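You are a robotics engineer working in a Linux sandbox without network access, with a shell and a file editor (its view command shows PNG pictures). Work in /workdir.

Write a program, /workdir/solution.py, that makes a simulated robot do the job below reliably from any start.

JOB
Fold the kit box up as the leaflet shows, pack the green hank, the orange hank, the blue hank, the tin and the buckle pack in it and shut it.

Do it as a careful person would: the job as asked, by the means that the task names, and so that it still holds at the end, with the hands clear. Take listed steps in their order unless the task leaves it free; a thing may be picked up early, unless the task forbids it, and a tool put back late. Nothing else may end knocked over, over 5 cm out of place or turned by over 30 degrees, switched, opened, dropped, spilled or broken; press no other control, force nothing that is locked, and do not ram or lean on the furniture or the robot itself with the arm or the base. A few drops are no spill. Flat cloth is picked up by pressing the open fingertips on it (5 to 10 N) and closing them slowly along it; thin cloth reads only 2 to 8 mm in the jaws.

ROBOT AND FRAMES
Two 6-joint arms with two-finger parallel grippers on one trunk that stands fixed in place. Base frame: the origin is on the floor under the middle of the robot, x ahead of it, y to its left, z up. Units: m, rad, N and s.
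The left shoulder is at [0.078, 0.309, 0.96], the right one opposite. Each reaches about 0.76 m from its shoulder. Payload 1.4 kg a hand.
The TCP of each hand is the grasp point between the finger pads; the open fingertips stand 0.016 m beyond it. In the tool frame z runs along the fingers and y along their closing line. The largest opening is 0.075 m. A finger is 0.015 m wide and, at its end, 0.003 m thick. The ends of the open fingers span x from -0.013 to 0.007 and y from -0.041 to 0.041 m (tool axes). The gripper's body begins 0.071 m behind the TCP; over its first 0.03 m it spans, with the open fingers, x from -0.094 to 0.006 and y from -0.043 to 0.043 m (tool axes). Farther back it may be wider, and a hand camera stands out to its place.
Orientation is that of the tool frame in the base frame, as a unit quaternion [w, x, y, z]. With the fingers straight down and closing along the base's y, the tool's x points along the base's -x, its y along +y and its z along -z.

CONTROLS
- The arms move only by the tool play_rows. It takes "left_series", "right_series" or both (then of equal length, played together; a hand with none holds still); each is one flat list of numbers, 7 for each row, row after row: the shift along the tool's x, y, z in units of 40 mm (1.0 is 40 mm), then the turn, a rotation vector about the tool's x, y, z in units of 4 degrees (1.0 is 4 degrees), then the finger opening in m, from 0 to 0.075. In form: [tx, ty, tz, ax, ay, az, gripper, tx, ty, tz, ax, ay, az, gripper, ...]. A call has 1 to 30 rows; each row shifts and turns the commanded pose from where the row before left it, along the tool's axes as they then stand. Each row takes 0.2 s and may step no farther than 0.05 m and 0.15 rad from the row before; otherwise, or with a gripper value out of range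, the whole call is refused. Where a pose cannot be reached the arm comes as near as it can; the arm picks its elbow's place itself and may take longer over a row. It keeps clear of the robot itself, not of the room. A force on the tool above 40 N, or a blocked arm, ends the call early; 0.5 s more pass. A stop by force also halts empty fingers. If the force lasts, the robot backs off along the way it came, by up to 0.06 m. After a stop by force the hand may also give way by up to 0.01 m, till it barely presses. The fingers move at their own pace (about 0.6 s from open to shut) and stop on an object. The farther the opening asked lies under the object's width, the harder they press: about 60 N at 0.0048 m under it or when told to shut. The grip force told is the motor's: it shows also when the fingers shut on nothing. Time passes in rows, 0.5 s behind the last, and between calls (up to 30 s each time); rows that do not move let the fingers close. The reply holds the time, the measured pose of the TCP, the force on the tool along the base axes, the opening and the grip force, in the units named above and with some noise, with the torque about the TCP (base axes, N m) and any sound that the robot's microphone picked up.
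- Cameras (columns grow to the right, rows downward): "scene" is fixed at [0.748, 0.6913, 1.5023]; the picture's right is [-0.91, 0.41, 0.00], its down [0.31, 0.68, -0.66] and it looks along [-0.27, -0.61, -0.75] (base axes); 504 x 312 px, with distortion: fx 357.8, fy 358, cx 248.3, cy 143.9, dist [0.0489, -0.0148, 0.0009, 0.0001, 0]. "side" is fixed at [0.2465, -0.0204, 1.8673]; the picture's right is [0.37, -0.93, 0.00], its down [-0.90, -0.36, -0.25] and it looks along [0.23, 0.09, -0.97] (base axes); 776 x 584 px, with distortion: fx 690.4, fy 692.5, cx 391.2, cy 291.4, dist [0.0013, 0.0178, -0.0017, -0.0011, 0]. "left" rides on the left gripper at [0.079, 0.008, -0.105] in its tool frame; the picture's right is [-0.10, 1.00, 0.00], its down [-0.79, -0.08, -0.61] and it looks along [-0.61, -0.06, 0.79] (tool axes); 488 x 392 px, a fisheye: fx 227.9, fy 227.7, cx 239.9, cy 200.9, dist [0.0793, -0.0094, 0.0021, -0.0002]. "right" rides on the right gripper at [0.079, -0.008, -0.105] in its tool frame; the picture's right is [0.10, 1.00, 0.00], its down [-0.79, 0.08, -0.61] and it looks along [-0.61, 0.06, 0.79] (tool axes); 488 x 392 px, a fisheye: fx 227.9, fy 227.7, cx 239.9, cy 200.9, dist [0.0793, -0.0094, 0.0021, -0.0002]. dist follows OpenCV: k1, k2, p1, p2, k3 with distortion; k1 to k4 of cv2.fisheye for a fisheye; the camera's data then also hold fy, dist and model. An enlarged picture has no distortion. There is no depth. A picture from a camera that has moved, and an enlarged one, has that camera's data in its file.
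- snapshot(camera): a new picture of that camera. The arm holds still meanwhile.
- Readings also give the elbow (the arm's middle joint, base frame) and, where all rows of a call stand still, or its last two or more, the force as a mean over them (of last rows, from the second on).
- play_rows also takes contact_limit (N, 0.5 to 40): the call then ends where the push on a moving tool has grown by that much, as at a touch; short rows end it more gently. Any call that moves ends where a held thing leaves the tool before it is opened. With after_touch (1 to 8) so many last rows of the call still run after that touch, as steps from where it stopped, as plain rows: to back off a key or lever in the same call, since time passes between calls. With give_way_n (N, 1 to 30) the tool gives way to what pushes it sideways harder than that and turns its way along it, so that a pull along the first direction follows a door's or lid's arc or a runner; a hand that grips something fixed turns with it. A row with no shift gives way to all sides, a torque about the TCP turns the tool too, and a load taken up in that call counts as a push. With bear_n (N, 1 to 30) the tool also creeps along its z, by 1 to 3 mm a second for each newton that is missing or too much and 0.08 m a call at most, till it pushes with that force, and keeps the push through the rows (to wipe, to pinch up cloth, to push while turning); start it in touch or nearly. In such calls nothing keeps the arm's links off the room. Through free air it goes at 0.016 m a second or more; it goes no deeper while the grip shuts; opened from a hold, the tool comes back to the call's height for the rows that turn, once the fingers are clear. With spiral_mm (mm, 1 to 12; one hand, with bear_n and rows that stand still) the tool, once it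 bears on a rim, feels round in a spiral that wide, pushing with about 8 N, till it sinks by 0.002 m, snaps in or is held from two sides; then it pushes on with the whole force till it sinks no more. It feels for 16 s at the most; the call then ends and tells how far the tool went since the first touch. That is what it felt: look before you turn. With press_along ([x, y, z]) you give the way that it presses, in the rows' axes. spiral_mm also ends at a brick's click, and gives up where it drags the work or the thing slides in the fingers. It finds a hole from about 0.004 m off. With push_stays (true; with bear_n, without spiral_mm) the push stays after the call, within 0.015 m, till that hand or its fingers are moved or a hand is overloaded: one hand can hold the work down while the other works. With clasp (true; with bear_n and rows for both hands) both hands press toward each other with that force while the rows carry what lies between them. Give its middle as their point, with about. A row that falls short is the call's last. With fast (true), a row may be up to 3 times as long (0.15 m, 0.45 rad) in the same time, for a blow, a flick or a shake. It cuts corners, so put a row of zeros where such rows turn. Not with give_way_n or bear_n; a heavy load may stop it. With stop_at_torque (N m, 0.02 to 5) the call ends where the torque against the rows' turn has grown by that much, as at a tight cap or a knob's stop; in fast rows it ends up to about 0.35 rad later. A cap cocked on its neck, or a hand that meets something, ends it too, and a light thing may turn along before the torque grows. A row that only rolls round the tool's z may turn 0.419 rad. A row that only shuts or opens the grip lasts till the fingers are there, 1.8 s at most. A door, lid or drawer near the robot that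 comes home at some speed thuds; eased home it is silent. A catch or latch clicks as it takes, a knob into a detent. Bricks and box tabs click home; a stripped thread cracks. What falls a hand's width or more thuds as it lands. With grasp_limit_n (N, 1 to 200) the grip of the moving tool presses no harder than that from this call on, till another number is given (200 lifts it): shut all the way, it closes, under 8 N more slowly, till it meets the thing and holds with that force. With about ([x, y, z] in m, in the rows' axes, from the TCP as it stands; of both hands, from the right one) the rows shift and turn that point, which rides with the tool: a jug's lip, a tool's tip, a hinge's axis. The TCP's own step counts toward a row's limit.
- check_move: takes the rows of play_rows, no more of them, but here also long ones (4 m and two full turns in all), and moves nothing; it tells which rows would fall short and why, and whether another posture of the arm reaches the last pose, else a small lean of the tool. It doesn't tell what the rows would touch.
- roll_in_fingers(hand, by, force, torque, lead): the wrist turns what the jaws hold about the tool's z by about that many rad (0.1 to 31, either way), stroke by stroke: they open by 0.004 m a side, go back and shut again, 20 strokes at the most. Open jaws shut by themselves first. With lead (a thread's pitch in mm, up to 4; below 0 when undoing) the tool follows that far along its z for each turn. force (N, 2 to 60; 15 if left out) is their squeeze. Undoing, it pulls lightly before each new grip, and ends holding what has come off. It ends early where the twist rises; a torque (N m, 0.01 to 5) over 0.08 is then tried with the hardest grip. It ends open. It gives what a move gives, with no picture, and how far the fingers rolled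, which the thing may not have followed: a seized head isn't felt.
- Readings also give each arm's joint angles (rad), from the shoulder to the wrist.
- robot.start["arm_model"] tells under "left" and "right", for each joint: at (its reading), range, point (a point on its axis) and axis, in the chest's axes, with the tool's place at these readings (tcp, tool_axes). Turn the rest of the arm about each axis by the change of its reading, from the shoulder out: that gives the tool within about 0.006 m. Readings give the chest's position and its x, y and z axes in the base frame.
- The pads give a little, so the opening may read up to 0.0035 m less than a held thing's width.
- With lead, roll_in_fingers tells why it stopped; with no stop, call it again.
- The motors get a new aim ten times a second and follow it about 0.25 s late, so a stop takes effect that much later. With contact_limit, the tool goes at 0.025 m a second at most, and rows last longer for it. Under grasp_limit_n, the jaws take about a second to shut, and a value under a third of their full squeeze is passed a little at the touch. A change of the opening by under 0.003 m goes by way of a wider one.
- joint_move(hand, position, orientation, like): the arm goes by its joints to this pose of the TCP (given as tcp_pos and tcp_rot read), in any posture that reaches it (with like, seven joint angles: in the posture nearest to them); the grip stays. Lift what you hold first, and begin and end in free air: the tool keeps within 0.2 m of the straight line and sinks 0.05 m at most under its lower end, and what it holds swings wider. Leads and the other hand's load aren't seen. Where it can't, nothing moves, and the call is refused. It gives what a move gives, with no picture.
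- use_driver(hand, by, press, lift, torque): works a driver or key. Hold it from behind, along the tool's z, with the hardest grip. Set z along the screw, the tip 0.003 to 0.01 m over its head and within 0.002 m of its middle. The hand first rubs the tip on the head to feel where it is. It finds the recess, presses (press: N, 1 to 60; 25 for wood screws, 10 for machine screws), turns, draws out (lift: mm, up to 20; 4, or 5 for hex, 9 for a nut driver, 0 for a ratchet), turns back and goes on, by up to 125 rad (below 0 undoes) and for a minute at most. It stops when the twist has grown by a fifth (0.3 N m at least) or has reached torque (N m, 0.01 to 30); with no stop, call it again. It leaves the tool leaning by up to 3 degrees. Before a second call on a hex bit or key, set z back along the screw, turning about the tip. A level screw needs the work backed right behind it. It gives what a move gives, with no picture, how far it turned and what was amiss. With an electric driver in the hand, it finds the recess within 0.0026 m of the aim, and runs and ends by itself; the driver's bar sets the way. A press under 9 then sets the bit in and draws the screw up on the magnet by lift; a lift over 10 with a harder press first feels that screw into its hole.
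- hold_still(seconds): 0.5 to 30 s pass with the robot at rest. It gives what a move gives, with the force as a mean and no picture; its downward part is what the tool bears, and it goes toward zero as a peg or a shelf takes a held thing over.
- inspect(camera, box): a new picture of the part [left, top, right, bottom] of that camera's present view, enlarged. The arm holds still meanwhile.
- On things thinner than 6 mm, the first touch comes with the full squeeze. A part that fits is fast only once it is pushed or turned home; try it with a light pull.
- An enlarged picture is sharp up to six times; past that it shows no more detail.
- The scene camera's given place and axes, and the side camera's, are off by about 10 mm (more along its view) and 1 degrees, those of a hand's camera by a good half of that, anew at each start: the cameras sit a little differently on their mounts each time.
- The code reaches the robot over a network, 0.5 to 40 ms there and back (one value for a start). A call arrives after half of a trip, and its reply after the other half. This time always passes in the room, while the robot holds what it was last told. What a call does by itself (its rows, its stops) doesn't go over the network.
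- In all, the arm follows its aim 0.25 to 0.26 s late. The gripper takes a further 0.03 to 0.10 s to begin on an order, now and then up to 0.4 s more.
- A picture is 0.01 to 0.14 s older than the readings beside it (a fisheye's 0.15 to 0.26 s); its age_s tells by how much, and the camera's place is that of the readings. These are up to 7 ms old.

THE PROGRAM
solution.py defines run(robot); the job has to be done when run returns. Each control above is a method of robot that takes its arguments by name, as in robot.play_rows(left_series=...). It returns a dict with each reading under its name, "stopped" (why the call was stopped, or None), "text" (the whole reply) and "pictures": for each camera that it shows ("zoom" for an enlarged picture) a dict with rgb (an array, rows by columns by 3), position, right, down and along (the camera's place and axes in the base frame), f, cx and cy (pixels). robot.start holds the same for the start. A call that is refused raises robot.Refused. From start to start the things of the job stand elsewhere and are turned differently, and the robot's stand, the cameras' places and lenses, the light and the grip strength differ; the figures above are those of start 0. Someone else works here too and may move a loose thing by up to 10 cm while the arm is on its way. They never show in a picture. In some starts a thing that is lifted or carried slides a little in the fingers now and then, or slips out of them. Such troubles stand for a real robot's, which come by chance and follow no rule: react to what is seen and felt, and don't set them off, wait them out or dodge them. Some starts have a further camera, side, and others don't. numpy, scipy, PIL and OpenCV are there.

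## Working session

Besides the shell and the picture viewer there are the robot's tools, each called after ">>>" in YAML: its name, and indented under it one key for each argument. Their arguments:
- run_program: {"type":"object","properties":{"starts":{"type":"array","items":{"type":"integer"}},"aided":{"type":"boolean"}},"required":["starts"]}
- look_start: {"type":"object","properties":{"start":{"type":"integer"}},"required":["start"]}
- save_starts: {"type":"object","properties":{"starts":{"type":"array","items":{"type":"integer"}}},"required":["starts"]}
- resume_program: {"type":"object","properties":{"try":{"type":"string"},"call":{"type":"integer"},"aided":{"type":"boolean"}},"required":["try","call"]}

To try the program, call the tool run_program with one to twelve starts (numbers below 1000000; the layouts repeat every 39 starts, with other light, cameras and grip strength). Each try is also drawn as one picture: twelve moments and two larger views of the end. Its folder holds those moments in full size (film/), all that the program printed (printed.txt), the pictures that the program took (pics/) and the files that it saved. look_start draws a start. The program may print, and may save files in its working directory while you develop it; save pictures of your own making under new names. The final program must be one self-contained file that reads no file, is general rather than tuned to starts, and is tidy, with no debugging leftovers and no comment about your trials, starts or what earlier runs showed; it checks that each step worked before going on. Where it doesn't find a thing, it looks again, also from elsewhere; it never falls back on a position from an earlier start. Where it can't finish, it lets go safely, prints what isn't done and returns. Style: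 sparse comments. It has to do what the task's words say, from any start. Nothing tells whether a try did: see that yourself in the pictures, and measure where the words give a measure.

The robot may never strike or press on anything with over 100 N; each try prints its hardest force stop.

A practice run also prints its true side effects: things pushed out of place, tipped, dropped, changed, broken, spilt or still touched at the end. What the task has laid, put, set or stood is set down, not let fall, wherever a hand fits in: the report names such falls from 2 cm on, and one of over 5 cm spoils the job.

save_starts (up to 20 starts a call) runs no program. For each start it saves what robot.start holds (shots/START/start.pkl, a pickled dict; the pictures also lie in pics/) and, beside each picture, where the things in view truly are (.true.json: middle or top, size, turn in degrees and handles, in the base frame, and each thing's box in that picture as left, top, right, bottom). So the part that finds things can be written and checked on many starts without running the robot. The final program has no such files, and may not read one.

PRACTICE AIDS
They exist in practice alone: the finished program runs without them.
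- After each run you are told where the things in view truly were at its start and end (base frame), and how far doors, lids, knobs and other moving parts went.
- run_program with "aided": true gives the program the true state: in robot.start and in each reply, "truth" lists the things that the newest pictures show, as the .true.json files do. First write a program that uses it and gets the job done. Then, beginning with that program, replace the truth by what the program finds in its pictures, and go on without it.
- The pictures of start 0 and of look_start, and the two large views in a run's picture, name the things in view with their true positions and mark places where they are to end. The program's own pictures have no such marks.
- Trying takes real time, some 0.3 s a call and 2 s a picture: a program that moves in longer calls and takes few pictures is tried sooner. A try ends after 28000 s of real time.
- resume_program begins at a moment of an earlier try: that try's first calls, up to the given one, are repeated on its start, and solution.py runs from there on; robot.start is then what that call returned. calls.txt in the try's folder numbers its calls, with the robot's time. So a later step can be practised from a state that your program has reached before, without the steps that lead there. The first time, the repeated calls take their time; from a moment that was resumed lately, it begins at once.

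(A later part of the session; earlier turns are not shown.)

```bash
cd /workdir; cat src/c_world.py
```

```text
ARM_ERRORS = 22
BOX = 2 * ARM_ERRORS
APEXES = np.array([[0.0057, -0.0395, TIP], [0.0057, 0.0395, TIP]])


def placed(view, position, A):
    return {**view, "position": position, "right": A[:, 0], "down": A[:, 1], "along": A[:, 2]}


def sample(image, pixels):
    pixels = pixels.astype(np.float32)
    return cv2.remap(image, pixels[..., 0], pixels[..., 1], cv2.INTER_LINEAR)


def balanced(view):
    """The picture in units of the table's white."""
    image = view["rgb"].astype(np.float32)
    light = image.sum(2) + 1
    pale = (np.ptp(image, axis=2) < 0.073 * light) & (light > np.percentile(light, 70))
    return image / (np.median(image[pale], 0) if pale.sum() > 50 else np.float32(200))


def card_map(image):
    """1 where a balanced picture shows card, -1 where it shows the table, and 0 elsewhere."""
    r, g, b = np.moveaxis(cv2.GaussianBlur(image, (0, 0), 0.8), 2, 0)
    light = (r + g + b) / 3 + 1e-3
    warm, hue = (r - b) / light, (g - b) / (r - b + 1e-6)
    card = (warm > 0.28) & (warm < 0.95) & (hue > 0.3) & (hue < 0.72) & (light > 0.1)
    return card.astype(np.float32) - ((abs(warm) < 0.16) & (light > 0.42))


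def uncovered(camera, centres, radii):
    """The pixels that none of these spheres hides."""
    mask = np.ones(camera["rgb"].shape[:2], np.uint8)
    circle = np.exp(2j * np.pi * np.arange(12) / 12)
    for centre, radius in zip(centres, radii):
        ray = unit(centre - camera["position"])
        if ray @ camera["along"] > 0.1:
            side = unit(np.cross(ray, camera["down"]))
            ring = centre + (radius + 0.006) * (np.outer(circle.real, side) + np.outer(circle.imag, np.cross(ray, side)))
            cv2.fillPoly(mask, [project(camera, ring).clip(-9999, 9999).astype(np.int32)], 0)
    return mask


def shadow(camera, places):
    """The pixels that the card covers, at half size."""
    mask = np.zeros((np.array(camera["rgb"].shape[:2]) + 1) // 2, np.uint8)
    rings = [RINGS[name] @ R.T + t for name, (R, t) in places.items()]
    pixels = (project(camera, np.vstack(rings)) * 8).clip(-99999, 99999).astype(np.int32)
    for ring in np.split(pixels, np.cumsum([len(ring) for ring in rings[:-1]])):
        cv2.fillPoly(mask, [ring], 1, shift=4)
    return mask


def find_fingertips(view):
    """Where the open fingers end in their own camera's picture, or None."""
    expected = project(placed(view, view["mount"], view["axes"]), APEXES)
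    light, found = view["rgb"].astype(np.float32).max(2), []
    for x, y in expected.astype(int):
        patch = cv2.resize(light[y - 30:y + 45, x - 30:x + 31], None, fx=4, fy=4, interpolation=cv2.INTER_CUBIC)
        level = (np.percentile(patch[-60:], 20) + np.percentile(patch[:120], 30)) / 2
        labels = cv2.connectedComponents((patch < level).astype(np.uint8))[1]
        low = labels[-8:][labels[-8:] > 0]
        if not len(low):
            return None
        rows, columns = np.nonzero(labels == np.bincount(low).argmax())
        top = rows.min()
        if top < 8 or np.ptp(columns[rows < top + 16]) > 48:
            return None
        found.append([(columns[rows < top + 8].mean() + 0.5) / 4 + x - 30.5, top / 4 + y - 30.5])
    split = np.diff(found - expected, axis=0)[0]
    return np.array(found) if abs(split[0]) < 18 and abs(split[1]) < 4.5 else None


class World:
    """A Kalman filter over both arms' errors, the box's place and its crease angles.

    An arm's errors are its joints' offsets and sag, its foot's shift and tilt, and its camera's shift and tilt.
    """

    def __init__(self, arms):
        self.arms = arms
        arm = [0.01, 0.012, 0.012, 0.04, 0.04, 0.04, *rad([0.08, 0.1, 0.4, 0.7]), *[0.0015] * 3, 0.008, 0.014, 0.004,
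               0.004, 0.004, 0.006, *[0.011] * 3]
        self.P = np.diag(np.square(arm * 2 + [0.01, 0.01, 0.03] + [1e-3] * len(CREASES)))
        self.x = np.zeros(len(self.P))

    def errors(self, hand):
        return self.x[HANDS.index(hand) * ARM_ERRORS:][:ARM_ERRORS]

    def weight_moments(self, hand, q):
        p, R, P, A = self.arms[hand].fk(q, True)
        centres = np.array([(P[1] + P[2]) / 2, (P[2] + P[3]) / 2, P[4], P[5], p + R @ [-0.04, 0, -0.09]])
        weights = np.array([13.7, 9.8, 4.4, 3.9, 6.9])
        levers = np.array([weights[j - 1:] @ (centres[j - 1:] - P[j]) for j in (1, 2, 3, 4)])
        return A[1:5, 1] * levers[:, 0] - A[1:5, 0] * levers[:, 1]

    def tool(self, hand, q, slopes=False):
        """The tool's true pose at these joint readings, and how it moves with the arm's errors."""
        arm, e, moments = self.arms[hand], self.errors(hand), self.weight_moments(hand, q)
        p, R, J = arm.jacobian(q + e[:6] + np.r_[0, e[6:10] * moments, 0])
        E, foot = expm(e[13:16]), arm.points[0]
        p, R = foot + E @ (p - foot) + e[10:13], E @ R
        if not slopes:
            return p, R
        stand = np.eye(6)
        stand[:3, 3:] = -skew(p - foot)
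        return p, R, np.hstack([J, J[:, 1:5] * moments, stand])

    def readings(self, hand, p, R, q):
        """The joint readings, near q, at which the tool truly has this pose."""
        limits = self.arms[hand].limits
        for _ in range(30):
            a, B, J = self.tool(hand, q, True)
            miss = np.r_[p - a, 0.2 * logm(R @ B.T)]
            if norm(miss) < 1e-4:
                break
            J = J[:, :6] * np.repeat([1, 0.2], 3)[:, None]
            step = J.T @ np.linalg.solve(J @ J.T + 1e-4 * np.eye(6), miss)
            q = np.clip(q + step * min(1, 0.5 / abs(step).max()), limits[:, 0] + 0.02, limits[:, 1] - 0.02)
        if norm(miss) > 0.008:
            raise Trouble(f"the {hand} hand cannot reach its aim")
        return q

    def camera(self, view):
        """A hand picture's camera at its true place, and how that place moves with the state."""
        e, k = self.errors(view["hand"]), HANDS.index(view["hand"]) * ARM_ERRORS
        p, R, J = self.tool(view["hand"], view["q"], True)
        position = p + R @ (view["mount"] + e[16:19])
        J[:3] -= skew(position - p) @ J[3:]
        H = np.zeros((6, len(self.x)))
        H[:, k:k + 16], H[:3, k + 16:k + 19], H[3:, k + 19:k + 22] = J, R, R
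        return placed(view, position, R @ expm(e[19:22]) @ view["axes"]), H

    def frame(self, box=None):
        box = self.x[BOX:] if box is None else box
        return expm(EZ * box[2]), np.array([box[0], box[1], TABLE])

    def angles(self, box=None):
        return dict(zip(CREASES, deg((self.x[BOX:] if box is None else box)[3:])))

    def places(self, box=None):
        return fold(self.angles(box), *self.frame(box))

    def loosen(self, shift, degrees):
        k = np.arange(BOX, BOX + 3)
        self.P[k, k] += np.square([shift, shift, rad(degrees)])

    def expect(self, crease, degrees, spread):
        i = BOX + 3 + CREASES.index(crease)
        self.P[i], self.P[:, i] = 0, 0
        self.x[i], self.P[i, i] = rad(degrees), rad(spread) ** 2

    def see_fingertips(self, view):
        found = find_fingertips(view)
        if found is None:
            return

        def expected(e):
            return project(placed(view, view["mount"] + e[:3], expm(e[3:]) @ view["axes"]), APEXES).ravel()

        k, before = HANDS.index(view["hand"]) * ARM_ERRORS + 16, self.x.copy()
        for _ in range(3):
            e, H = self.x[k:k + 6], np.zeros((4, len(self.x)))
            H[:, k:k + 6] = np.array([(expected(e + d) - expected(e)) / 1e-5 for d in np.eye(6) * 1e-5]).T
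            gain = self.P @ H.T @ np.linalg.inv(H @ self.P @ H.T + np.eye(4) * 0.16)
            self.x = before + gain @ (found.ravel() - expected(e) + H @ (self.x - before))
        self.P -= gain @ H @ self.P

    def silhouette(self, camera, box):
        """Points on the card's edges that stand against the table: place, direction, outward normal and panel."""
        places, eye, rows = self.places(box), camera["position"], []
        for i, (name, (R, t)) in enumerate(places.items()):
            at, out, e = RIMS[name][:, :2], RIMS[name][:, 2:], R.T @ (eye - t)
            z = np.where((((e[:2] - at) * out).sum(1) > 0) == (e[2] > CARD / 2), 0, CARD)
            rows.append((np.c_[at, z] @ R.T + t, np.c_[-out[:, 1], out[:, 0], 0 * z] @ R.T,
                         np.c_[out, z / CARD - 0.5] @ R.T, np.full(len(z), i)))
        X, D, out, who = map(np.concatenate, zip(*rows))
        N = unit(np.cross(D, X - eye))
        N *= np.sign((N * out).sum(1))[:, None]
        pixels, size = project(camera, X), np.array(camera["rgb"].shape[1::-1])
        keep = ((pixels > 4) & (pixels < size - 5)).all(1) & (unit(X - eye) @ camera["along"] > 0.2)
        for beside in (0.003, 0.022):
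            keep[keep] = cast(places, eye, (X + N * norm(X - eye, axis=1)[:, None] * beside)[keep])[0] < 0
        return X[keep], D[keep], N[keep], who[keep]

    def motion(self, X, who, box):
        """How points on the panels move with the box's place and creases."""
        places, M = self.places(box), np.zeros((len(X), 3, len(box)))
        M[:, 0, 0] = M[:, 1, 1] = 1
        M[:, :, 2] = np.cross(EZ, X - places["base"][1])
        for i, name in enumerate(PANELS):
            own = who == i
            while name != "base" and own.any():
                panel = PANELS[name]
                R, t = places[panel.parent]
                M[own, :, 3 + CREASES.index(name)] = np.cross(R @ panel.axis, X[own] - R @ panel.pivot - t)
                name = panel.parent
        return M

    def linearised(self, camera, box):
        """The silhouette's pixels, their outward normals, and their shifts with the camera's and the box's state."""
        X, D, N, who = self.silhouette(camera, box)
        pixels = project(camera, X)
        G = np.stack([(project(camera, X + e) - pixels) / 1e-4 for e in np.eye(3) * 1e-4], 2)
        normal = unit(np.einsum("nij,nj->ni", G, D))[:, ::-1] * [1, -1]
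        normal *= np.sign(np.einsum("ni,nij,nj->n", normal, G, N))[:, None]
        g = np.einsum("ni,nij->nj", normal, G)
        J = np.c_[-g, -np.cross(X - camera["position"], g), np.einsum("nj,njk->nk", g, self.motion(X, who, box))]
        return pixels, normal, J

    def varied(self, camera, d):
        A = expm(d[3:6]) @ np.c_[camera["right"], camera["down"], camera["along"]]
        return placed(camera, camera["position"] + d[:3], A), self.x[BOX:] + d[6:]

    def search(self, first, S, labels):
        """The change of the camera's and the box's state that lays the card's shape best over the labels."""
        prior, spread = np.linalg.inv(S), np.sqrt(S.diagonal())

        def score(d):
            camera, box = self.varied(first, d)
            return cv2.sumElems(labels * shadow(camera, self.places(box)))[0] - 25 * np.sqrt(1 + d @ prior @ d)

        d = np.zeros(len(S))
        J = self.linearised(*self.varied(first, d))[2][:, :9]
        if len(J) < 10:
            return d
        root = np.linalg.cholesky(S[:9, :9])
        _, sizes, V = np.linalg.svd(J @ root / np.sqrt(len(J)), full_matrices=False)
        ways = [(size, np.r_[root @ v / size, d[9:]]) for size, v in zip(sizes, V)]
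        creases = [(spread[i], np.eye(len(d))[i]) for i in range(9, len(d)) if spread[i] > rad(2)]
        best = score(d)
        for step in (16, 8, 4, 2):
            for _ in range(6):
                before = best
                moves = [[way * step * k for k in (-2, -1, 1, 2)] for size, way in ways if size > step / 8]
                moves += [[way * rad(step / 2) * k for k in range(-6, 7) if 0 < rad(step / 2) * abs(k) < 4 * size]
                          for size, way in creases]
                for line in moves:
                    best, d = max([(best, d)] + [(score(d + move), d + move) for move in line], key=lambda e: e[0])
                if best < before + 5:
                    break
        return d

    def fit(self, view):
        """Fits the card to a hand picture; gives the share of its silhouette that matched."""
        image = balanced(view)
        brown, light = image[..., 0] - image[..., 2], image.mean(2)
        first, H = self.camera(view)
        clear = uncovered(first, *view["arm"])
        H = np.vstack([H, np.eye(len(self.x))[BOX:]])
        noise = np.diag(np.square([0.0006] * 3 + [0.0025] * 3 + [1e-5] * (len(H) - 6)))
        d = self.search(first, H @ self.P @ H.T + noise, (card_map(image) * clear)[::2, ::2])
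        jump = np.r_[np.zeros(BOX), d[6:]] ** 2
        P = self.P + np.diag(np.where(jump > 4 * self.P.diagonal(), jump, 0))
        S = H @ P @ H.T + noise
        prior = np.linalg.inv(S)
        for reach in (8, 6, 4, 3, 2, 2):
            pixels, normal, J = self.linearised(*self.varied(first, d))
            if len(J) < 25:
                return 0
            offset, found = find_edges(brown, light, pixels, normal, reach)
            seen = sample(clear * np.float32(1), pixels[None])[0] > 0.9
            step = np.zeros(len(d))
            for _ in range(4):
                miss = offset - J @ step
                weight = found * seen / (1 + (miss / (0.3 * reach)) ** 2) / (0.5 * reach) ** 2
                information = J.T @ (J * weight[:, None]) + prior
                step = np.linalg.solve(information, J.T @ (weight * offset) - prior @ d)
            d = d + step
        matched = (found & seen & (abs(miss) < 1)).sum()
        share = matched / max(50, (seen & (sample(light, pixels[None])[0] > 0.3)).sum())
        if share > 0.5:
            gain = P @ H.T @ prior
            self.x = self.x + gain @ d
            P -= gain @ (S - np.linalg.inv(information)) @ gain.T
            self.P = (P + P.T) / 2
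        return share


def find_edges(brown, light, pixels, normal, reach):
    """How far along each normal the card gives way to the table, and whether it does."""
    steps = np.arange(-reach - 4, reach + 4.01, 0.5)
    lines = pixels[:, None] + steps[None, :, None] * normal[:, None]
    B, L = cv2.GaussianBlur(sample(brown, lines), (9, 1), 1.6), sample(light, lines)
    before, after = B[:, 1:-15], B[:, 15:-1]
    drop = (B[:, 6:-10] - B[:, 10:-6]) * ((L[:, 15:-1] > 0.45) & (before > 0.1) & (after < 0.6 * before)) + 1e-6
    best = (drop * (1 - 0.3 * (steps[8:-8] / reach) ** 2)).argmax(1)
    k, i = best.clip(1, drop.shape[1] - 2), np.arange(len(best))
    a, b, c = drop[i, k - 1], drop[i, k], drop[i, k + 1]
    return steps[k + 8] + 0.5 * np.clip(0.5 * (a - c) / (a - 2 * b + c - 1e-9), -1, 1), (b > 0.04) & (best == k)
```

```bash
cd /workdir; cat src/d_rig.py
```

```text
# An aim for a hand: the TCP's true pose, the opening, and the force and torque that the tool is to exert.
Key = namedtuple("Key", "p R width push", defaults=(None, np.zeros(6)))
STIFFNESS = np.array([80, 80, 80, 10, 10, 10.0])
FRICTION_LAG = np.array([0.005, 0.014, 0.009, 0.006, 0.008, 0.008])
DOWN = axes(-EZ, EY)
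TABLE_TOP = (np.eye(3), EZ * (TABLE - 0.5), np.array([2, 2, 0.5]))
TRUNK = [(np.eye(3), np.array([0, 0, 0.86]), np.array([0.158, 0.45, 0.06]))]
TRUNK += [(np.eye(3), np.array([0.06, y, 1]), np.array([0.075, 0.06, 0.12])) for y in (-0.3, 0.3)]
FOREARM, FINGERS = 7, 6


def other(hand):
    return HANDS[hand == "left"]


def between(a, b, step=0.06):
    return np.linspace(a, b, int(abs(b - a).max() / step) + 2)


def sphere_gap(ours, theirs):
    """The least gap between two sets of spheres, at any of their poses."""
    (a, r), (b, s) = ours, theirs
    return (cdist(a.reshape(-1, 3), b.reshape(-1, 3)) - np.tile(r, len(a))[:, None] - np.tile(s, len(b))).min()


class Rig:
    """Moves the arms along joint paths, leading the soft joints by their friction and by the force wanted."""

    def __init__(self, robot):
        self.robot = robot
        chest = np.array(robot.start["chest position"])
        self.arms = {h: Arm(robot.start["arm_model"][h], chest) for h in HANDS}
        self.world = World(self.arms)
        self.q, self.furniture, self.loose, self.astray = {}, [], {}, set()
        self.note(robot.start)
        self.aim = dict(self.q)
        self.lead, self.bend, self.push = ({h: np.zeros(6) for h in HANDS} for _ in range(3))
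        self.width = {h: min(OPEN, robot.start[h + "_width"]) for h in HANDS}

    def note(self, reply):
        self.reply = reply
        for h in HANDS:
            R = Rotation.from_quat(np.roll(reply[h + "_tcp_rot"], -1)).as_matrix()
            self.q[h] = self.arms[h].refine(reply[h + "_tcp_pos"], R, np.array(reply[h + "_joint angles"])[JOINTS])

    def pose(self, hand):
        return self.world.tool(hand, self.q[hand])

    def tip(self, hand):
        p, R = self.pose(hand)
        return p + R[:, 2] * TIP

    def opening(self, hand):
        return self.reply[hand + "_width"]

    def view(self, hand):
        picture = self.robot.snapshot(camera=hand)["pictures"][hand]
        p, R = self.arms[hand].fk(self.q[hand])
        far = other(hand)
        centres, radii = self.arms[far].spheres(self.q[far] + self.world.errors(far)[:6], self.opening(far))
        return {**picture, "hand": hand, "q": self.q[hand], "mount": R.T @ (picture["position"] - p),
                "arm": (centres[0], radii),
                "axes": R.T @ np.c_[picture["right"], picture["down"], picture["along"]]}

    def sent(self, hand):
        return self.aim[hand] + self.lead[hand] + self.bend[hand]

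    def bending(self, hand, q, push):
        return self.arms[hand].jacobian(q)[2].T @ push / STIFFNESS if push.any() else np.zeros(6)

    def series(self, hand, Q, widths):
        poses = [self.arms[hand].fk(q) for q in Q]
        return np.array([[*(R.T @ (b - a) / 0.04), *(logm(R.T @ B) / rad(4)), np.clip(w, 0, OPEN)]
                         for (a, R), (b, B), w in zip(poses, poses[1:], widths)]).round(5)

    def send(self, sent, widths, **options):
        """Plays the steps between these joint aims, split where they are too long for a row."""
        scale = 3 if options.get("fast") else 1
        while len(next(iter(widths.values()))):
            rows = {h: self.series(h, sent[h][:31], widths[h]) for h in sent}
            long = np.flatnonzero(np.any([(norm(r[:, :3], axis=1) > 1.24 * scale) |
                                          (norm(r[:, 3:6], axis=1) > 2.13 * scale) for r in rows.values()], 0))
            if len(long):
                sent = {h: np.insert(Q, long + 1, (Q[long] + Q[long + 1]) / 2, 0) for h, Q in sent.items()}
                widths = {h: np.insert(w, long, w[long]) for h, w in widths.items()}
                continue
            self.note(self.robot.play_rows(**{h + "_series": r.ravel().tolist() for h, r in rows.items()}, **options))
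            why = self.reply["stopped"] or ("short" in self.reply["text"] and "an arm fell short of its aim")
            if why:
                log("WHY", [l for l in self.reply["text"].split("\n") if not l.startswith(("left", "right", "chest", "t:")) or "short" in l])
                for h in rows:
                    self.aim[h] = self.q[h]
                    self.lead[h], self.bend[h], self.push[h] = np.zeros((3, 6))
                    self.astray.add(h)
                raise Stopped(why)
            sent, widths = {h: Q[30:] for h, Q in sent.items()}, {h: w[30:] for h, w in widths.items()}

    def realign(self, hand):
        """After a stop the arm's command is unknown; a joint move in free air sets it anew."""
        p, R = self.arms[hand].fk(self.sent(hand))
        try:
            self.note(self.robot.joint_move(hand=hand, position=p.tolist(), like=np.insert(self.q[hand], 2, 0).tolist(),
                                            orientation=np.roll(Rotation.from_matrix(R).as_quat(), 1).tolist()))
            self.astray.discard(hand)
        except self.robot.Refused as refusal:
            log("realign", refusal)

    def play(self, paths, **options):
        """Plays each hand's rows of joint angles, opening and push."""
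        count = max(map(len, paths.values()))
        sent, widths = {}, {}
        for h, path in paths.items():
            path = path + path[-1:] * (count - len(path))
            sent[h], widths[h] = [self.sent(h)], np.array([row[1] for row in path], float)
            for q, self.width[h], self.push[h] in path:
                self.lead[h] = np.clip(self.lead[h] + 3 * (q - self.aim[h]), -FRICTION_LAG, FRICTION_LAG)
                self.aim[h], self.bend[h] = q, self.bending(h, q, self.push[h])
                sent[h].append(self.sent(h))
        self.send({h: np.array(Q) for h, Q in sent.items()}, widths, **options)

    def line(self, hand, keys, speed=0.12, spin=0.5):
        """Rows along straight pieces through the keys."""
        q, width, push, rows = self.aim[hand], self.width[hand], self.push[hand], []
        p, R = self.world.tool(hand, q)
        for key in keys:
            twist, before, after = logm(key.R @ R.T), width, width if key.width is None else key.width
            seconds = max(norm(key.p - p) / speed, norm(twist) / spin, norm(key.push - push) / 25)
            n = max(1, round(seconds / 0.2 + 0.3))
            for s in np.arange(1, n + 1) / n:
                q = self.world.readings(hand, p + (key.p - p) * s, expm(twist * s) @ R, q)
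                wanted = before + (after - before) * s
                if s == 1 or min(abs(wanted - width), abs(wanted - after)) > 0.0032:
                    width = wanted
                rows.append((q, width, push + (key.push - push) * s))
            p, R, push = key.p, key.R, key.push
        return rows

    def steps(self, hand, keys):
        """One row for each key."""
        q, rows = self.aim[hand], []
        for key in keys:
            q = self.world.readings(hand, key.p, key.R, q)
            rows.append((q, key.width, key.push))
        return rows

    def move(self, hand, keys, speed=0.12, spin=0.5, rest=0, **options):
        rows = self.line(hand, keys, speed, spin)
        self.play({hand: rows + rows[-1:] * rest}, **options)

    def settle(self, hand, tolerance=0.0015):
        """Trims the lead until the arm, in free air, stands at its aim."""
        for _ in range(2):
            arm, miss, lead = self.arms[hand], self.aim[hand] - self.q[hand], self.lead[hand]
            if norm(arm.fk(self.aim[hand])[0] - arm.fk(self.q[hand])[0]) < tolerance:
                return
            before = self.sent(hand)
            trimmed = np.where(miss * lead > 0, lead + 0.8 * miss, np.sign(miss) * FRICTION_LAG * 0.8)
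            self.lead[hand] = np.where(abs(miss) < 0.0012, lead, trimmed).clip(-2 * FRICTION_LAG, 2 * FRICTION_LAG)
            self.send({hand: np.array([before, self.sent(hand)])}, {hand: np.array([self.width[hand]])})

    def obstacles(self):
        return [TABLE_TOP, *self.furniture, *self.loose.values()]

    def clearance(self, hand, Q, width, blocks):
        centres, radii = self.arms[hand].spheres(Q + self.world.errors(hand)[:6], width)
        return np.minimum(gaps(blocks, centres, radii), gaps(TRUNK, centres[:, FOREARM:], radii[FOREARM:]) + 0.015)

    def apart(self, left, right, widths=(OPEN, OPEN)):
        """The gap between the arms at each pair of joint angles."""
        (a, r), (b, s) = self.arms["left"].spheres(left, widths[0]), self.arms["right"].spheres(right, widths[1])
        return (norm(a[:, :, None] - b[:, None], axis=3) - r[:, None] - s).min((1, 2))

    def solve(self, hand, key):
        q = self.arms[hand].ik(key.p, key.R)[0][0] - self.world.errors(hand)[:6]
        return self.world.readings(hand, key.p, key.R, q)

    def parked(self, hand):
        side = 1 if hand == "left" else -1
        return Key(np.array([0.33, side * 0.33, TABLE + 0.23]), turn(EY, -15) @ DOWN)

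    def lifted(self, hand, q):
        """The postures in reach that hold the hand higher."""
        p, R = self.arms[hand].fk(q)
        shifts = [EZ * z - R[:, 2] * z / 2 for z in (0.03, 0.06, 0.1)] + [EZ * 0.02 - R[:, 2] * 0.1]
        Q, room = self.arms[hand].ik(p + shifts, [R] * 4)
        return list(Q[room > 0.02])

    def route(self, hand, goal, width, alone):
        """The shortest clear way to these joint angles, as a chain of postures."""
        start, blocks, far = self.aim[hand], self.obstacles() + slabs(self.world.places()), other(hand)

        def lifted(q):
            return [[]] + [[above] for above in self.lifted(hand, q)]

        def cost(chain):
            return sum(abs(b - a).max() + 0.1 for a, b in zip(chain, chain[1:]))

        def clearance(Q):
            gap, poses = self.clearance(hand, Q, width, blocks), {hand: Q, far: self.aim[far]}
            return np.minimum(gap, self.apart(poses["left"], poses["right"], (width, width))) if alone else gap

        park = self.solve(hand, self.parked(hand))
        middles = [[], [(start + goal) / 4 + park / 2], [np.r_[park[:5], (start[5] + goal[5]) / 2]], [park]]
        chains = [[start, *a, *m, *b, goal] for a in lifted(start) for m in middles for b in lifted(goal)]
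        ends = clearance(np.array([start, goal]))
        best = -1, None
        for chain in sorted(chains, key=cost):
            Q = np.vstack([between(a, b) for a, b in zip(chain, chain[1:])])
            away = abs(Q[:, None] - [start, goal]).max(2)
            slack = (clearance(Q) - np.minimum(0.035, (ends - 0.003 + 0.05 * away).min(1))).min()
            if slack >= 0:
                return chain
            best = max(best, (slack, chain), key=lambda pair: pair[0])
        if best[0] < -0.02:
            raise Trouble(f"no clear way for the {hand} hand")
        return best[1]

    def pace(self, hand, chain, speed):
        rows = []
        for a, b in zip(chain, chain[1:]):
            steps = self.series(hand, np.linspace(a, b, 9), np.zeros(8))
            n = max(norm(steps[:, :3], axis=1).max(), norm(steps[:, 3:6], axis=1).max() / 2) * 8 / speed
            rows += list(np.linspace(a, b, int(n) + 2)[1:])
        return rows

    def go(self, goals, speed=1.6):
        """Takes the hands through free air to these keys, together or one behind the other."""
        widths = {h: self.width[h] if h not in goals or goals[h].width is None else goals[h].width for h in HANDS}
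        ways = {h: [self.aim[h]] for h in HANDS}
        for h, key in goals.items():
            chain = self.route(h, self.solve(h, key), max(widths[h], self.width[h]), len(goals) == 1)
            ways[h] = self.pace(h, chain, speed)
        for wait, first in itertools.product((0, 3, 6, 12, 30), HANDS):
            late = other(first)
            timed = {first: ways[first], late: [self.aim[late]] * min(wait, len(ways[first])) + ways[late]}
            count = max(map(len, timed.values()))
            timed = {h: np.array(Q + Q[-1:] * (count + 2 - len(Q))) for h, Q in timed.items()}
            gap = self.apart(*(timed[h] + self.bend[h] for h in HANDS), [widths[h] for h in HANDS])
            if len(goals) == 1 or gap.min() > min(0.02, gap[0] - 0.004, gap[-1] - 0.004):
                paths = {h: [(q, widths[h], np.zeros(6)) for q in timed[h]] for h in goals}
                self.play(paths, **({"fast": True} if speed > 1 else {}))
                for h in sorted(self.astray & set(goals)):
                    self.realign(h)
                return
        if all(norm(self.pose(h)[0] - self.parked(h).p) < 0.05 for h in goals):
            raise Trouble("the arms are in each other's way")
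        for h in goals:
            self.go({h: self.parked(h)}, speed)
        self.go(goals, speed)

    def rate(self, hand, keys, blocks, beside=None):
        """The true and the sent joint angles for these keys, and their margin to limits and obstacles (1 is ample)."""
        arm, e = self.arms[hand], self.world.errors(hand)
        true, room = arm.ik([k.p - e[10:13] for k in keys], [k.R for k in keys])
        if room.min() < -0.05:
            return None, room.min() - 1
        bend = np.array([self.bending(hand, q, k.push) for q, k in zip(true, keys)])
        sent = true - e[:6] + bend
        room = min(room.min() + 0.05, (sent - arm.limits[:, 0]).min(), (arm.limits[:, 1] - sent).min())
        width = max(k.width or 0 for k in keys)
        centres, radii = arm.spheres(true, width)
        gap = min(gaps(blocks, centres[:, :-FINGERS - 2], radii[:-FINGERS - 2]).min(),
                  gaps(self.furniture, centres, radii).min())
        Q = np.stack([true, sent])
        centres, radii = arm.spheres(Q, width)
        gap = min(gap, gaps(TRUNK, centres[:, FOREARM:], radii[FOREARM:]).min() - 0.007)
        for mine, theirs in zip(Q, () if beside is None else beside):
            order = 1 if hand == "left" else -1
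            gap = min(gap, self.apart(*(mine, theirs)[::order], (min(width, 0.05), 0)[::order]).min() - 0.012)
        return Q, min((room - 0.04) / 0.2, gap / 0.02, 1)
```

```bash
cd /workdir; sed -n 1,300p src/f_fold.py
```

```text
# A way to do something: its cost, the hand, a function that gives its keys, and the stroke it belongs to.
Plan = namedtuple("Plan", "cost hand keys stroke", defaults=(None,))
# For each wall that lies flat at first: its height, and the middle and half length of its straight edge (mm).
WALLS = {"side": (53, 0, 55), "wing": (45, 227, 22), "flap": (45.4, 0, 55), "top": (58.5, 0, 22)}
FRONT = ("front wall", "wall top", "inner wall")
LID = ("back wall", "lid", "flap", "left wing", "right wing")
PIN_FORCE, PIN_GRIP, HOLD_FORCE = 27, 15, 18
GRIP_FOLD = 132


def fingertip(point, R, width=0.0, force=np.zeros(3), offset=np.zeros(3)):
    """The key that puts the middle of the fingertips, or the place that far beside it, at a point."""
    lever = R[:, 2] * TIP + offset
    return Key(point - lever, R, width, np.r_[force, np.cross(lever, force)])


def raised(key, height):
    return Key(key.p + EZ * height, key.R, key.width)


def backed(key, distance):
    return Key(key.p - key.R[:, 2] * distance, key.R, key.width)


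def upright(yaw, lean=0, toward=EX):
    """A hand that points down, turned by yaw, its wrist leaning toward a direction."""
    return turn(np.cross(EZ, toward), lean) @ turn(EZ, yaw) @ DOWN


def abreast(point, R, edges, out):
    """Shifts the shut fingers' tip along a level direction until the hand just touches one of these edges."""
    spheres = hand_spheres(0.0)
    d = (point + (spheres[:, :3] - EZ * TIP) @ R.T)[:, None] - np.array(edges)
    half = (spheres[:, 3:] - 0.002) ** 2 - d[..., 2] ** 2
    return point + out * np.where(half > 0, np.sqrt(abs(half)) - d @ out, -0.01).max()


STANCES = [(lean, upright(yaw, lean, turn(EZ, way) @ EX)) for yaw in range(0, 360, 30)
           for lean, way in [(0, 0), *itertools.product((15, 30), range(0, 360, 90))]]


def crease_frame(world, name, along):
    """A place on a flat panel's crease, the way out from it, and the height of the wall beyond."""
    (R, t), panel = world.frame(), PANELS[name]
    height, middle, half = mm(WALLS[name.split()[-1]])
    origin = panel.pivot * [1, 1, 0] + abs(panel.axis) * (middle + along * half)
    return R @ origin + t, R @ np.cross(EZ, panel.axis), height


class Stroke:
    """One finger pins the card behind a crease; the other grips the wall's edge and lifts it as the hand tilts.

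    Once the wall stands steeply between the fingers, the edge slides on the pad and the closing grip folds it over.
    """

    def __init__(self, world, name, along, flip, lean, tilt):
        self.world, self.name, self.along, self.flip, self.lean, self.tilt = world, name, along, flip, lean, tilt
        self.height, angles = crease_frame(world, name, along)[2], world.angles()
        start = angles[name] + (angles["inner wall"] if name == "wall top" else 0)
        self.first = np.interp(start, (6, 16), (-2.5, 2))
        self.reach = self.height * np.cos(rad(start)) + CARD / 2 * np.sin(rad(start))
        self.rise = self.height * np.sin(rad(start)) - CARD / 2
        self.pin = np.clip(OPEN - self.reach - 0.007, 0.009, 0.04)
        self.shut = max(0.004, self.pin * np.sin(rad(GRIP_FOLD)) / np.sin(rad(GRIP_FOLD - tilt)))

    def stuck_angle(self, tilt):
        shift = self.pin * (np.sin(rad(tilt)) - np.sin(rad(self.first))) - self.reach * np.sin(rad(self.first))
        return tilt + deg(np.arcsin(min(1, (self.rise + CARD / 2 + shift) / self.height)))

    def slides(self, tilt):
        return self.stuck_angle(tilt) - tilt > 45

    def span(self, tilt):
        stuck = self.pin * np.cos(rad(tilt)) + self.height * np.cos(rad(self.stuck_angle(tilt) - tilt))
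        return self.shut if self.slides(tilt) and tilt > 0.6 * self.tilt else stuck

    def key(self, tilt, span, width=None, up=0.0, back=0.0, force=PIN_FORCE, heel=False):
        crease, out, _ = crease_frame(self.world, self.name, self.along)
        closing = out * np.cos(rad(tilt)) + EZ * np.sin(rad(tilt))
        tool = turn(closing, self.lean) @ axes(out * np.sin(rad(tilt)) - EZ * np.cos(rad(tilt)), closing * self.flip)
        point = crease - out * self.pin + EZ * (CARD + up) - tool[:, 2] * back
        key = fingertip(point, tool, span if width is None else width, -EZ * force, -closing * span / 2)
        share = 0.35 if heel and self.rise < 0.005 else 0
        return key._replace(push=key.push + np.r_[0, 0, 0, np.cross(closing * span * share, -EZ * force)])

    def keys(self):
        return [self.key(self.first, OPEN, up=self.rise + 0.025, force=0), self.key(self.first, OPEN),
                *(self.key(t, self.span(t)) for t in (self.tilt / 2, self.tilt)),
                self.key(self.tilt * 0.6, OPEN, back=0.05, force=0)]


class Folder(Rig):
    def look(self, hand):
        view = self.view(hand)
        matched = self.world.fit(view)
        self.seen(view, matched)
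        return matched

    def seen(self, view, matched):
        pass

    def trace(self, *_):
        pass

    def wait(self, seconds):
        self.note(self.robot.hold_still(seconds=seconds))

    @contextmanager
    def touching(self, hand):
        """Work on the card, which may shift it; after a stop the hand eases its grip and draws back."""
        entry = self.aim[hand]
        try:
            yield
        except Stopped as why:
            log("stopped", why)
            self.trace("stop", None)
            q, width = self.q[hand], min(OPEN, max(self.opening(hand) + 0.02, 0.035))
            chain = [q, *self.lifted(hand, q)[:2][-1:], entry]
            self.play({hand: [(q, width, np.zeros(6)) for q in [q] * 3 + self.pace(hand, chain, 0.6) + [entry] * 2]})
            self.realign(hand)
        self.world.loosen(0.004, 1.2)

    def at(self, x, y, z):
        """A point given in mm in the box's frame."""
        R, t = self.world.frame()
        return R @ mm([x, y, z]) + t

    def blocks(self, *without):
        return self.obstacles() + slabs({n: p for n, p in self.world.places().items() if n not in without})

    def ranked(self, plans, blocks, beside=None):
        """The plans that keep clear of joint limits and obstacles, best first, each with its joint angles."""
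        waiting = []
        for plan in sorted(plans, key=lambda plan: plan.cost):
            while waiting and waiting[0][0] <= plan.cost:
                yield waiting.pop(0)[1:]
            Q, margin = self.rate(plan.hand, plan.keys(), blocks, beside)
            if margin > 0:
                travel = abs(Q[0, 0] - self.aim[plan.hand]).max()
                waiting.append((plan.cost + 2 * (1 - margin) + 0.2 * travel, plan, Q))
                waiting.sort(key=lambda entry: entry[0])
        for entry in waiting:
            yield entry[1:]

    def choose(self, plans, blocks, what, beside=None):
        for plan, _ in self.ranked(plans, blocks, beside):
            return plan
        raise Trouble(f"no way to reach {what}")

    def lift_edge(self, name):
        plans = []
        for along, flip, lean, tilt in itertools.product((0, -1, 1), (1, -1), (0, -20, 20), (48, 41, 34, 27, 20)):
            stroke = Stroke(self.world, name, along, flip, lean, tilt)
            wanted = 34 if stroke.rise < 0.005 or stroke.pin > 0.032 else 48
            cost = abs(tilt - wanted) / 12 + 0.2 * abs(along) + abs(lean) / 50
            plans += [Plan(cost, hand, stroke.keys, stroke) for hand in HANDS]
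        _, hand, _, stroke = self.choose(plans, self.blocks(name), f"the {name}")
        self.go({hand: stroke.keys()[0], other(hand): self.parked(other(hand))})
        self.look(hand)
        first, slides = stroke.first, stroke.slides(stroke.tilt)
        angle = 0.54 * (120 if slides else stroke.stuck_angle(stroke.tilt)) - 4
        back = stroke.tilt if slides else next(t for t in np.arange(first, 50) if stroke.stuck_angle(t) > angle)
        tilts = [*np.linspace(first, stroke.tilt, 5), *[stroke.tilt] * 9, *np.linspace(stroke.tilt, back, 5)[1:]]
        with self.touching(hand):
            landed = stroke.key(first, OPEN, force=0)
            self.move(hand, [stroke.key(first, OPEN, up=0.006, force=0), landed, landed,
                             stroke.key(first, OPEN, force=24, heel=True),
                             stroke.key(first, stroke.span(first), 0.02, force=24, heel=True)], rest=4, grasp_limit_n=14)
            self.trace("gripped", hand, stroke)
            keys = [stroke.key(t, stroke.span(t), stroke.shut) for t in tilts]
            keys += [stroke.key(back, OPEN, force=force) for force in (20, 18, 10, 0)]
            self.play({hand: self.steps(hand, keys)}, grasp_limit_n=PIN_GRIP, fast=True)
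            self.move(hand, [stroke.key(back, OPEN, back=0.035, force=0), stroke.key(15, OPEN, up=0.07, force=0)],
                      0.2, 0.7, rest=2)
        if name == "wall top":
            self.world.expect(name, 0.2 * angle, 3)
            self.world.expect("inner wall", 0.8 * angle, 10)
        else:
            self.world.expect(name, angle, 12)
        self.look(hand)
        self.trace("after", hand)

    def holds(self, spots):
        """Plans to press the card down at one of these spots (mm)."""
        def keys(spot, R):
            return [fingertip(self.at(*spot, 3), R, force=-EZ * HOLD_FORCE)]

        return [Plan(0.15 * i + lean / 60, hand, partial(keys, spot, R))
                for i, spot in enumerate(spots) for lean, R in STANCES for hand in HANDS]

    def partners(self, plans):
        """The feasible plans with their spheres; the fingers above their tips have to be clear too."""
        blocks, found = self.blocks(), []
        for plan, Q in self.ranked(plans, blocks):
            centres, radii = self.arms[plan.hand].spheres(Q, 0.0)
            if gaps(blocks, centres[:1, -8:-4], radii[-8:-4])[0] > 0.006:
                found.append((plan, (centres, radii)))
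        return found

    def partner(self, hand, Q, partners):
        """The cheapest partner that keeps clear of this hand's postures, with its cost."""
        spheres, best = self.arms[hand].spheres(Q, 0.05), (np.inf, None)
        for plan, theirs in partners:
            if plan.hand != hand and plan.cost < best[0]:
                gap = sphere_gap(spheres, theirs)
                cost = plan.cost + max(0, 2 - gap / 0.015)
                if gap > 0.008 and cost < best[0]:
                    best = cost, plan
        return best

    def pair(self, plans, blocks, spots, what):
        """The best plan for which the other hand can hold the card down, and that hold."""
        holds, best = self.partners(self.holds(spots)), (np.inf, None, None)
        for plan, Q in itertools.islice(self.ranked(plans, blocks), 40):
            if plan.cost > best[0]:
                break
            cost, hold = self.partner(plan.hand, Q, holds)
            if plan.cost + cost < best[0]:
                best = plan.cost + cost, plan, hold
        if best[1] is None:
            raise Trouble(f"no way to reach {what} with both hands")
        return best[1:]

    def assisted(self, plans, blocks, spots, what):
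        """Takes a hand to the start of the best plan, with the other one pressing the card down."""
        for holder in (h for h in HANDS if self.push[h].any()):
            tip = self.tip(holder)
            if min(norm(self.at(*spot, 3) - tip) for spot in spots) < 0.025:
                beside = np.array([[self.aim[holder]], [self.sent(holder)]])
                for plan, _ in self.ranked([p for p in plans if p.hand != holder and p.cost < 1], blocks, beside):
                    self.go({plan.hand: plan.keys()[0]})
                    self.look(plan.hand)
                    return plan
            self.let_go(holder)
        plan, hold = self.pair(plans, blocks, spots, what)
        self.go({hold.hand: raised(hold.keys()[0], 0.07), plan.hand: plan.keys()[0]})
        self.look(hold.hand)
        pressed = hold.keys()[0]
        self.move(hold.hand, [raised(pressed, 0.006), raised(pressed, 0), pressed], 0.15)
        self.world.loosen(0.002, 0.5)
        self.look(plan.hand)
        return plan

    def overfold_keys(self, name, goal, along, R):
        """The shut fingers push a half raised wall over, and follow it as it springs back."""
        crease, out, height = crease_frame(self.world, name, along)
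        start = self.world.angles()[name]

        def key(angle, gap=0.0, radial=0.0, tangential=0.0):
            a = rad(angle)
            up, on = out * np.cos(a) + EZ * np.sin(a), EZ * np.cos(a) - out * np.sin(a)
            lap = min(0.018, height * np.sin(rad(min(start, 90))) - 0.003)
            beside = height * up + R[:, 2] * lap + out * (0.008 + gap)
            over = (height - lap + 0.002) * up - on * (0.004 + gap)
            share = np.clip((angle - 80) / 40, 0, 1)
            point = crease + EZ * CARD / 2 + beside * (1 - share) + over * share
            return fingertip(point, R, 0.0, on * tangential - up * radial)

        first = key(start, 0.012)
        keys = [key(a, 0, np.interp(a, (15, 45, 90), (9, 5, 0)), np.interp(a, (15, 45, 120, 160), (2, 4, 5, 9)))
                for a in np.interp(range(8), (0, 3, 7), (start, 80, goal))]
        last = key(75, 0.006)
        return [raised(first, 0.04), first, *keys, key(135), key(105), last, raised(last, 0.04)]

    def overfold(self, name, goal):
        parent = PANELS[name].parent
        s = np.sign(PANELS[name].pivot[0])
        spots = [(-20 * s, 60), (-20 * s, -60), (-55 * s, 0), (0, 115)] if parent == "base" else \
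            [(-20 * s, 160), (-55 * s, 200), (-20 * s, 250), (40, 160), (-40, 160)]
        plans = [Plan(lean / 25 + 0.2 * abs(along), hand, partial(self.overfold_keys, name, goal, along, R))
                 for hand in HANDS for lean, R in STANCES for along in (0, -1, 1)]
        moving = [n for n in PANELS if name in (n, PANELS[n].parent)]
        plan = self.assisted(plans, self.blocks(*moving), spots, f"the {name}")
        hand, keys = plan.hand, plan.keys()
        log("overfold", name, hand, plan.cost, plan.keys.args[2])
        with self.touching(hand):
            self.move(hand, keys[1:5], 0.08)
            self.trace("rising", None)
            self.move(hand, keys[5:-4], 0.08, rest=12)
            self.trace("over", None)
            self.move(hand, keys[-4:], 0.1, rest=2)
        self.world.expect(name, 0.54 * goal - 3, 15)
        self.look(hand)
        self.trace("after", hand)

    def let_go(self, hand):
        here = Key(*self.world.tool(hand, self.aim[hand]))
        self.move(hand, [here, raised(here, 0.07)], 0.2, rest=2)

    def twist_keys(self, name, flip, outward, sideways):
        """One finger backs the side from within, next to the crease, while the other bends the ear in."""
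        (R, t), angles, panel = self.world.frame(), self.world.angles(), PANELS[name]
        s, end = np.sign(panel.outline[0])
        tilt = R @ turn(EX, -end * outward) @ turn(EY, sideways) @ R.T

        def key(ear, gap):
            places = fold({panel.parent: min(angles[panel.parent], 83), name: ear}, R, t)
            (E, a), (F, b) = places[panel.parent], places[name]
```

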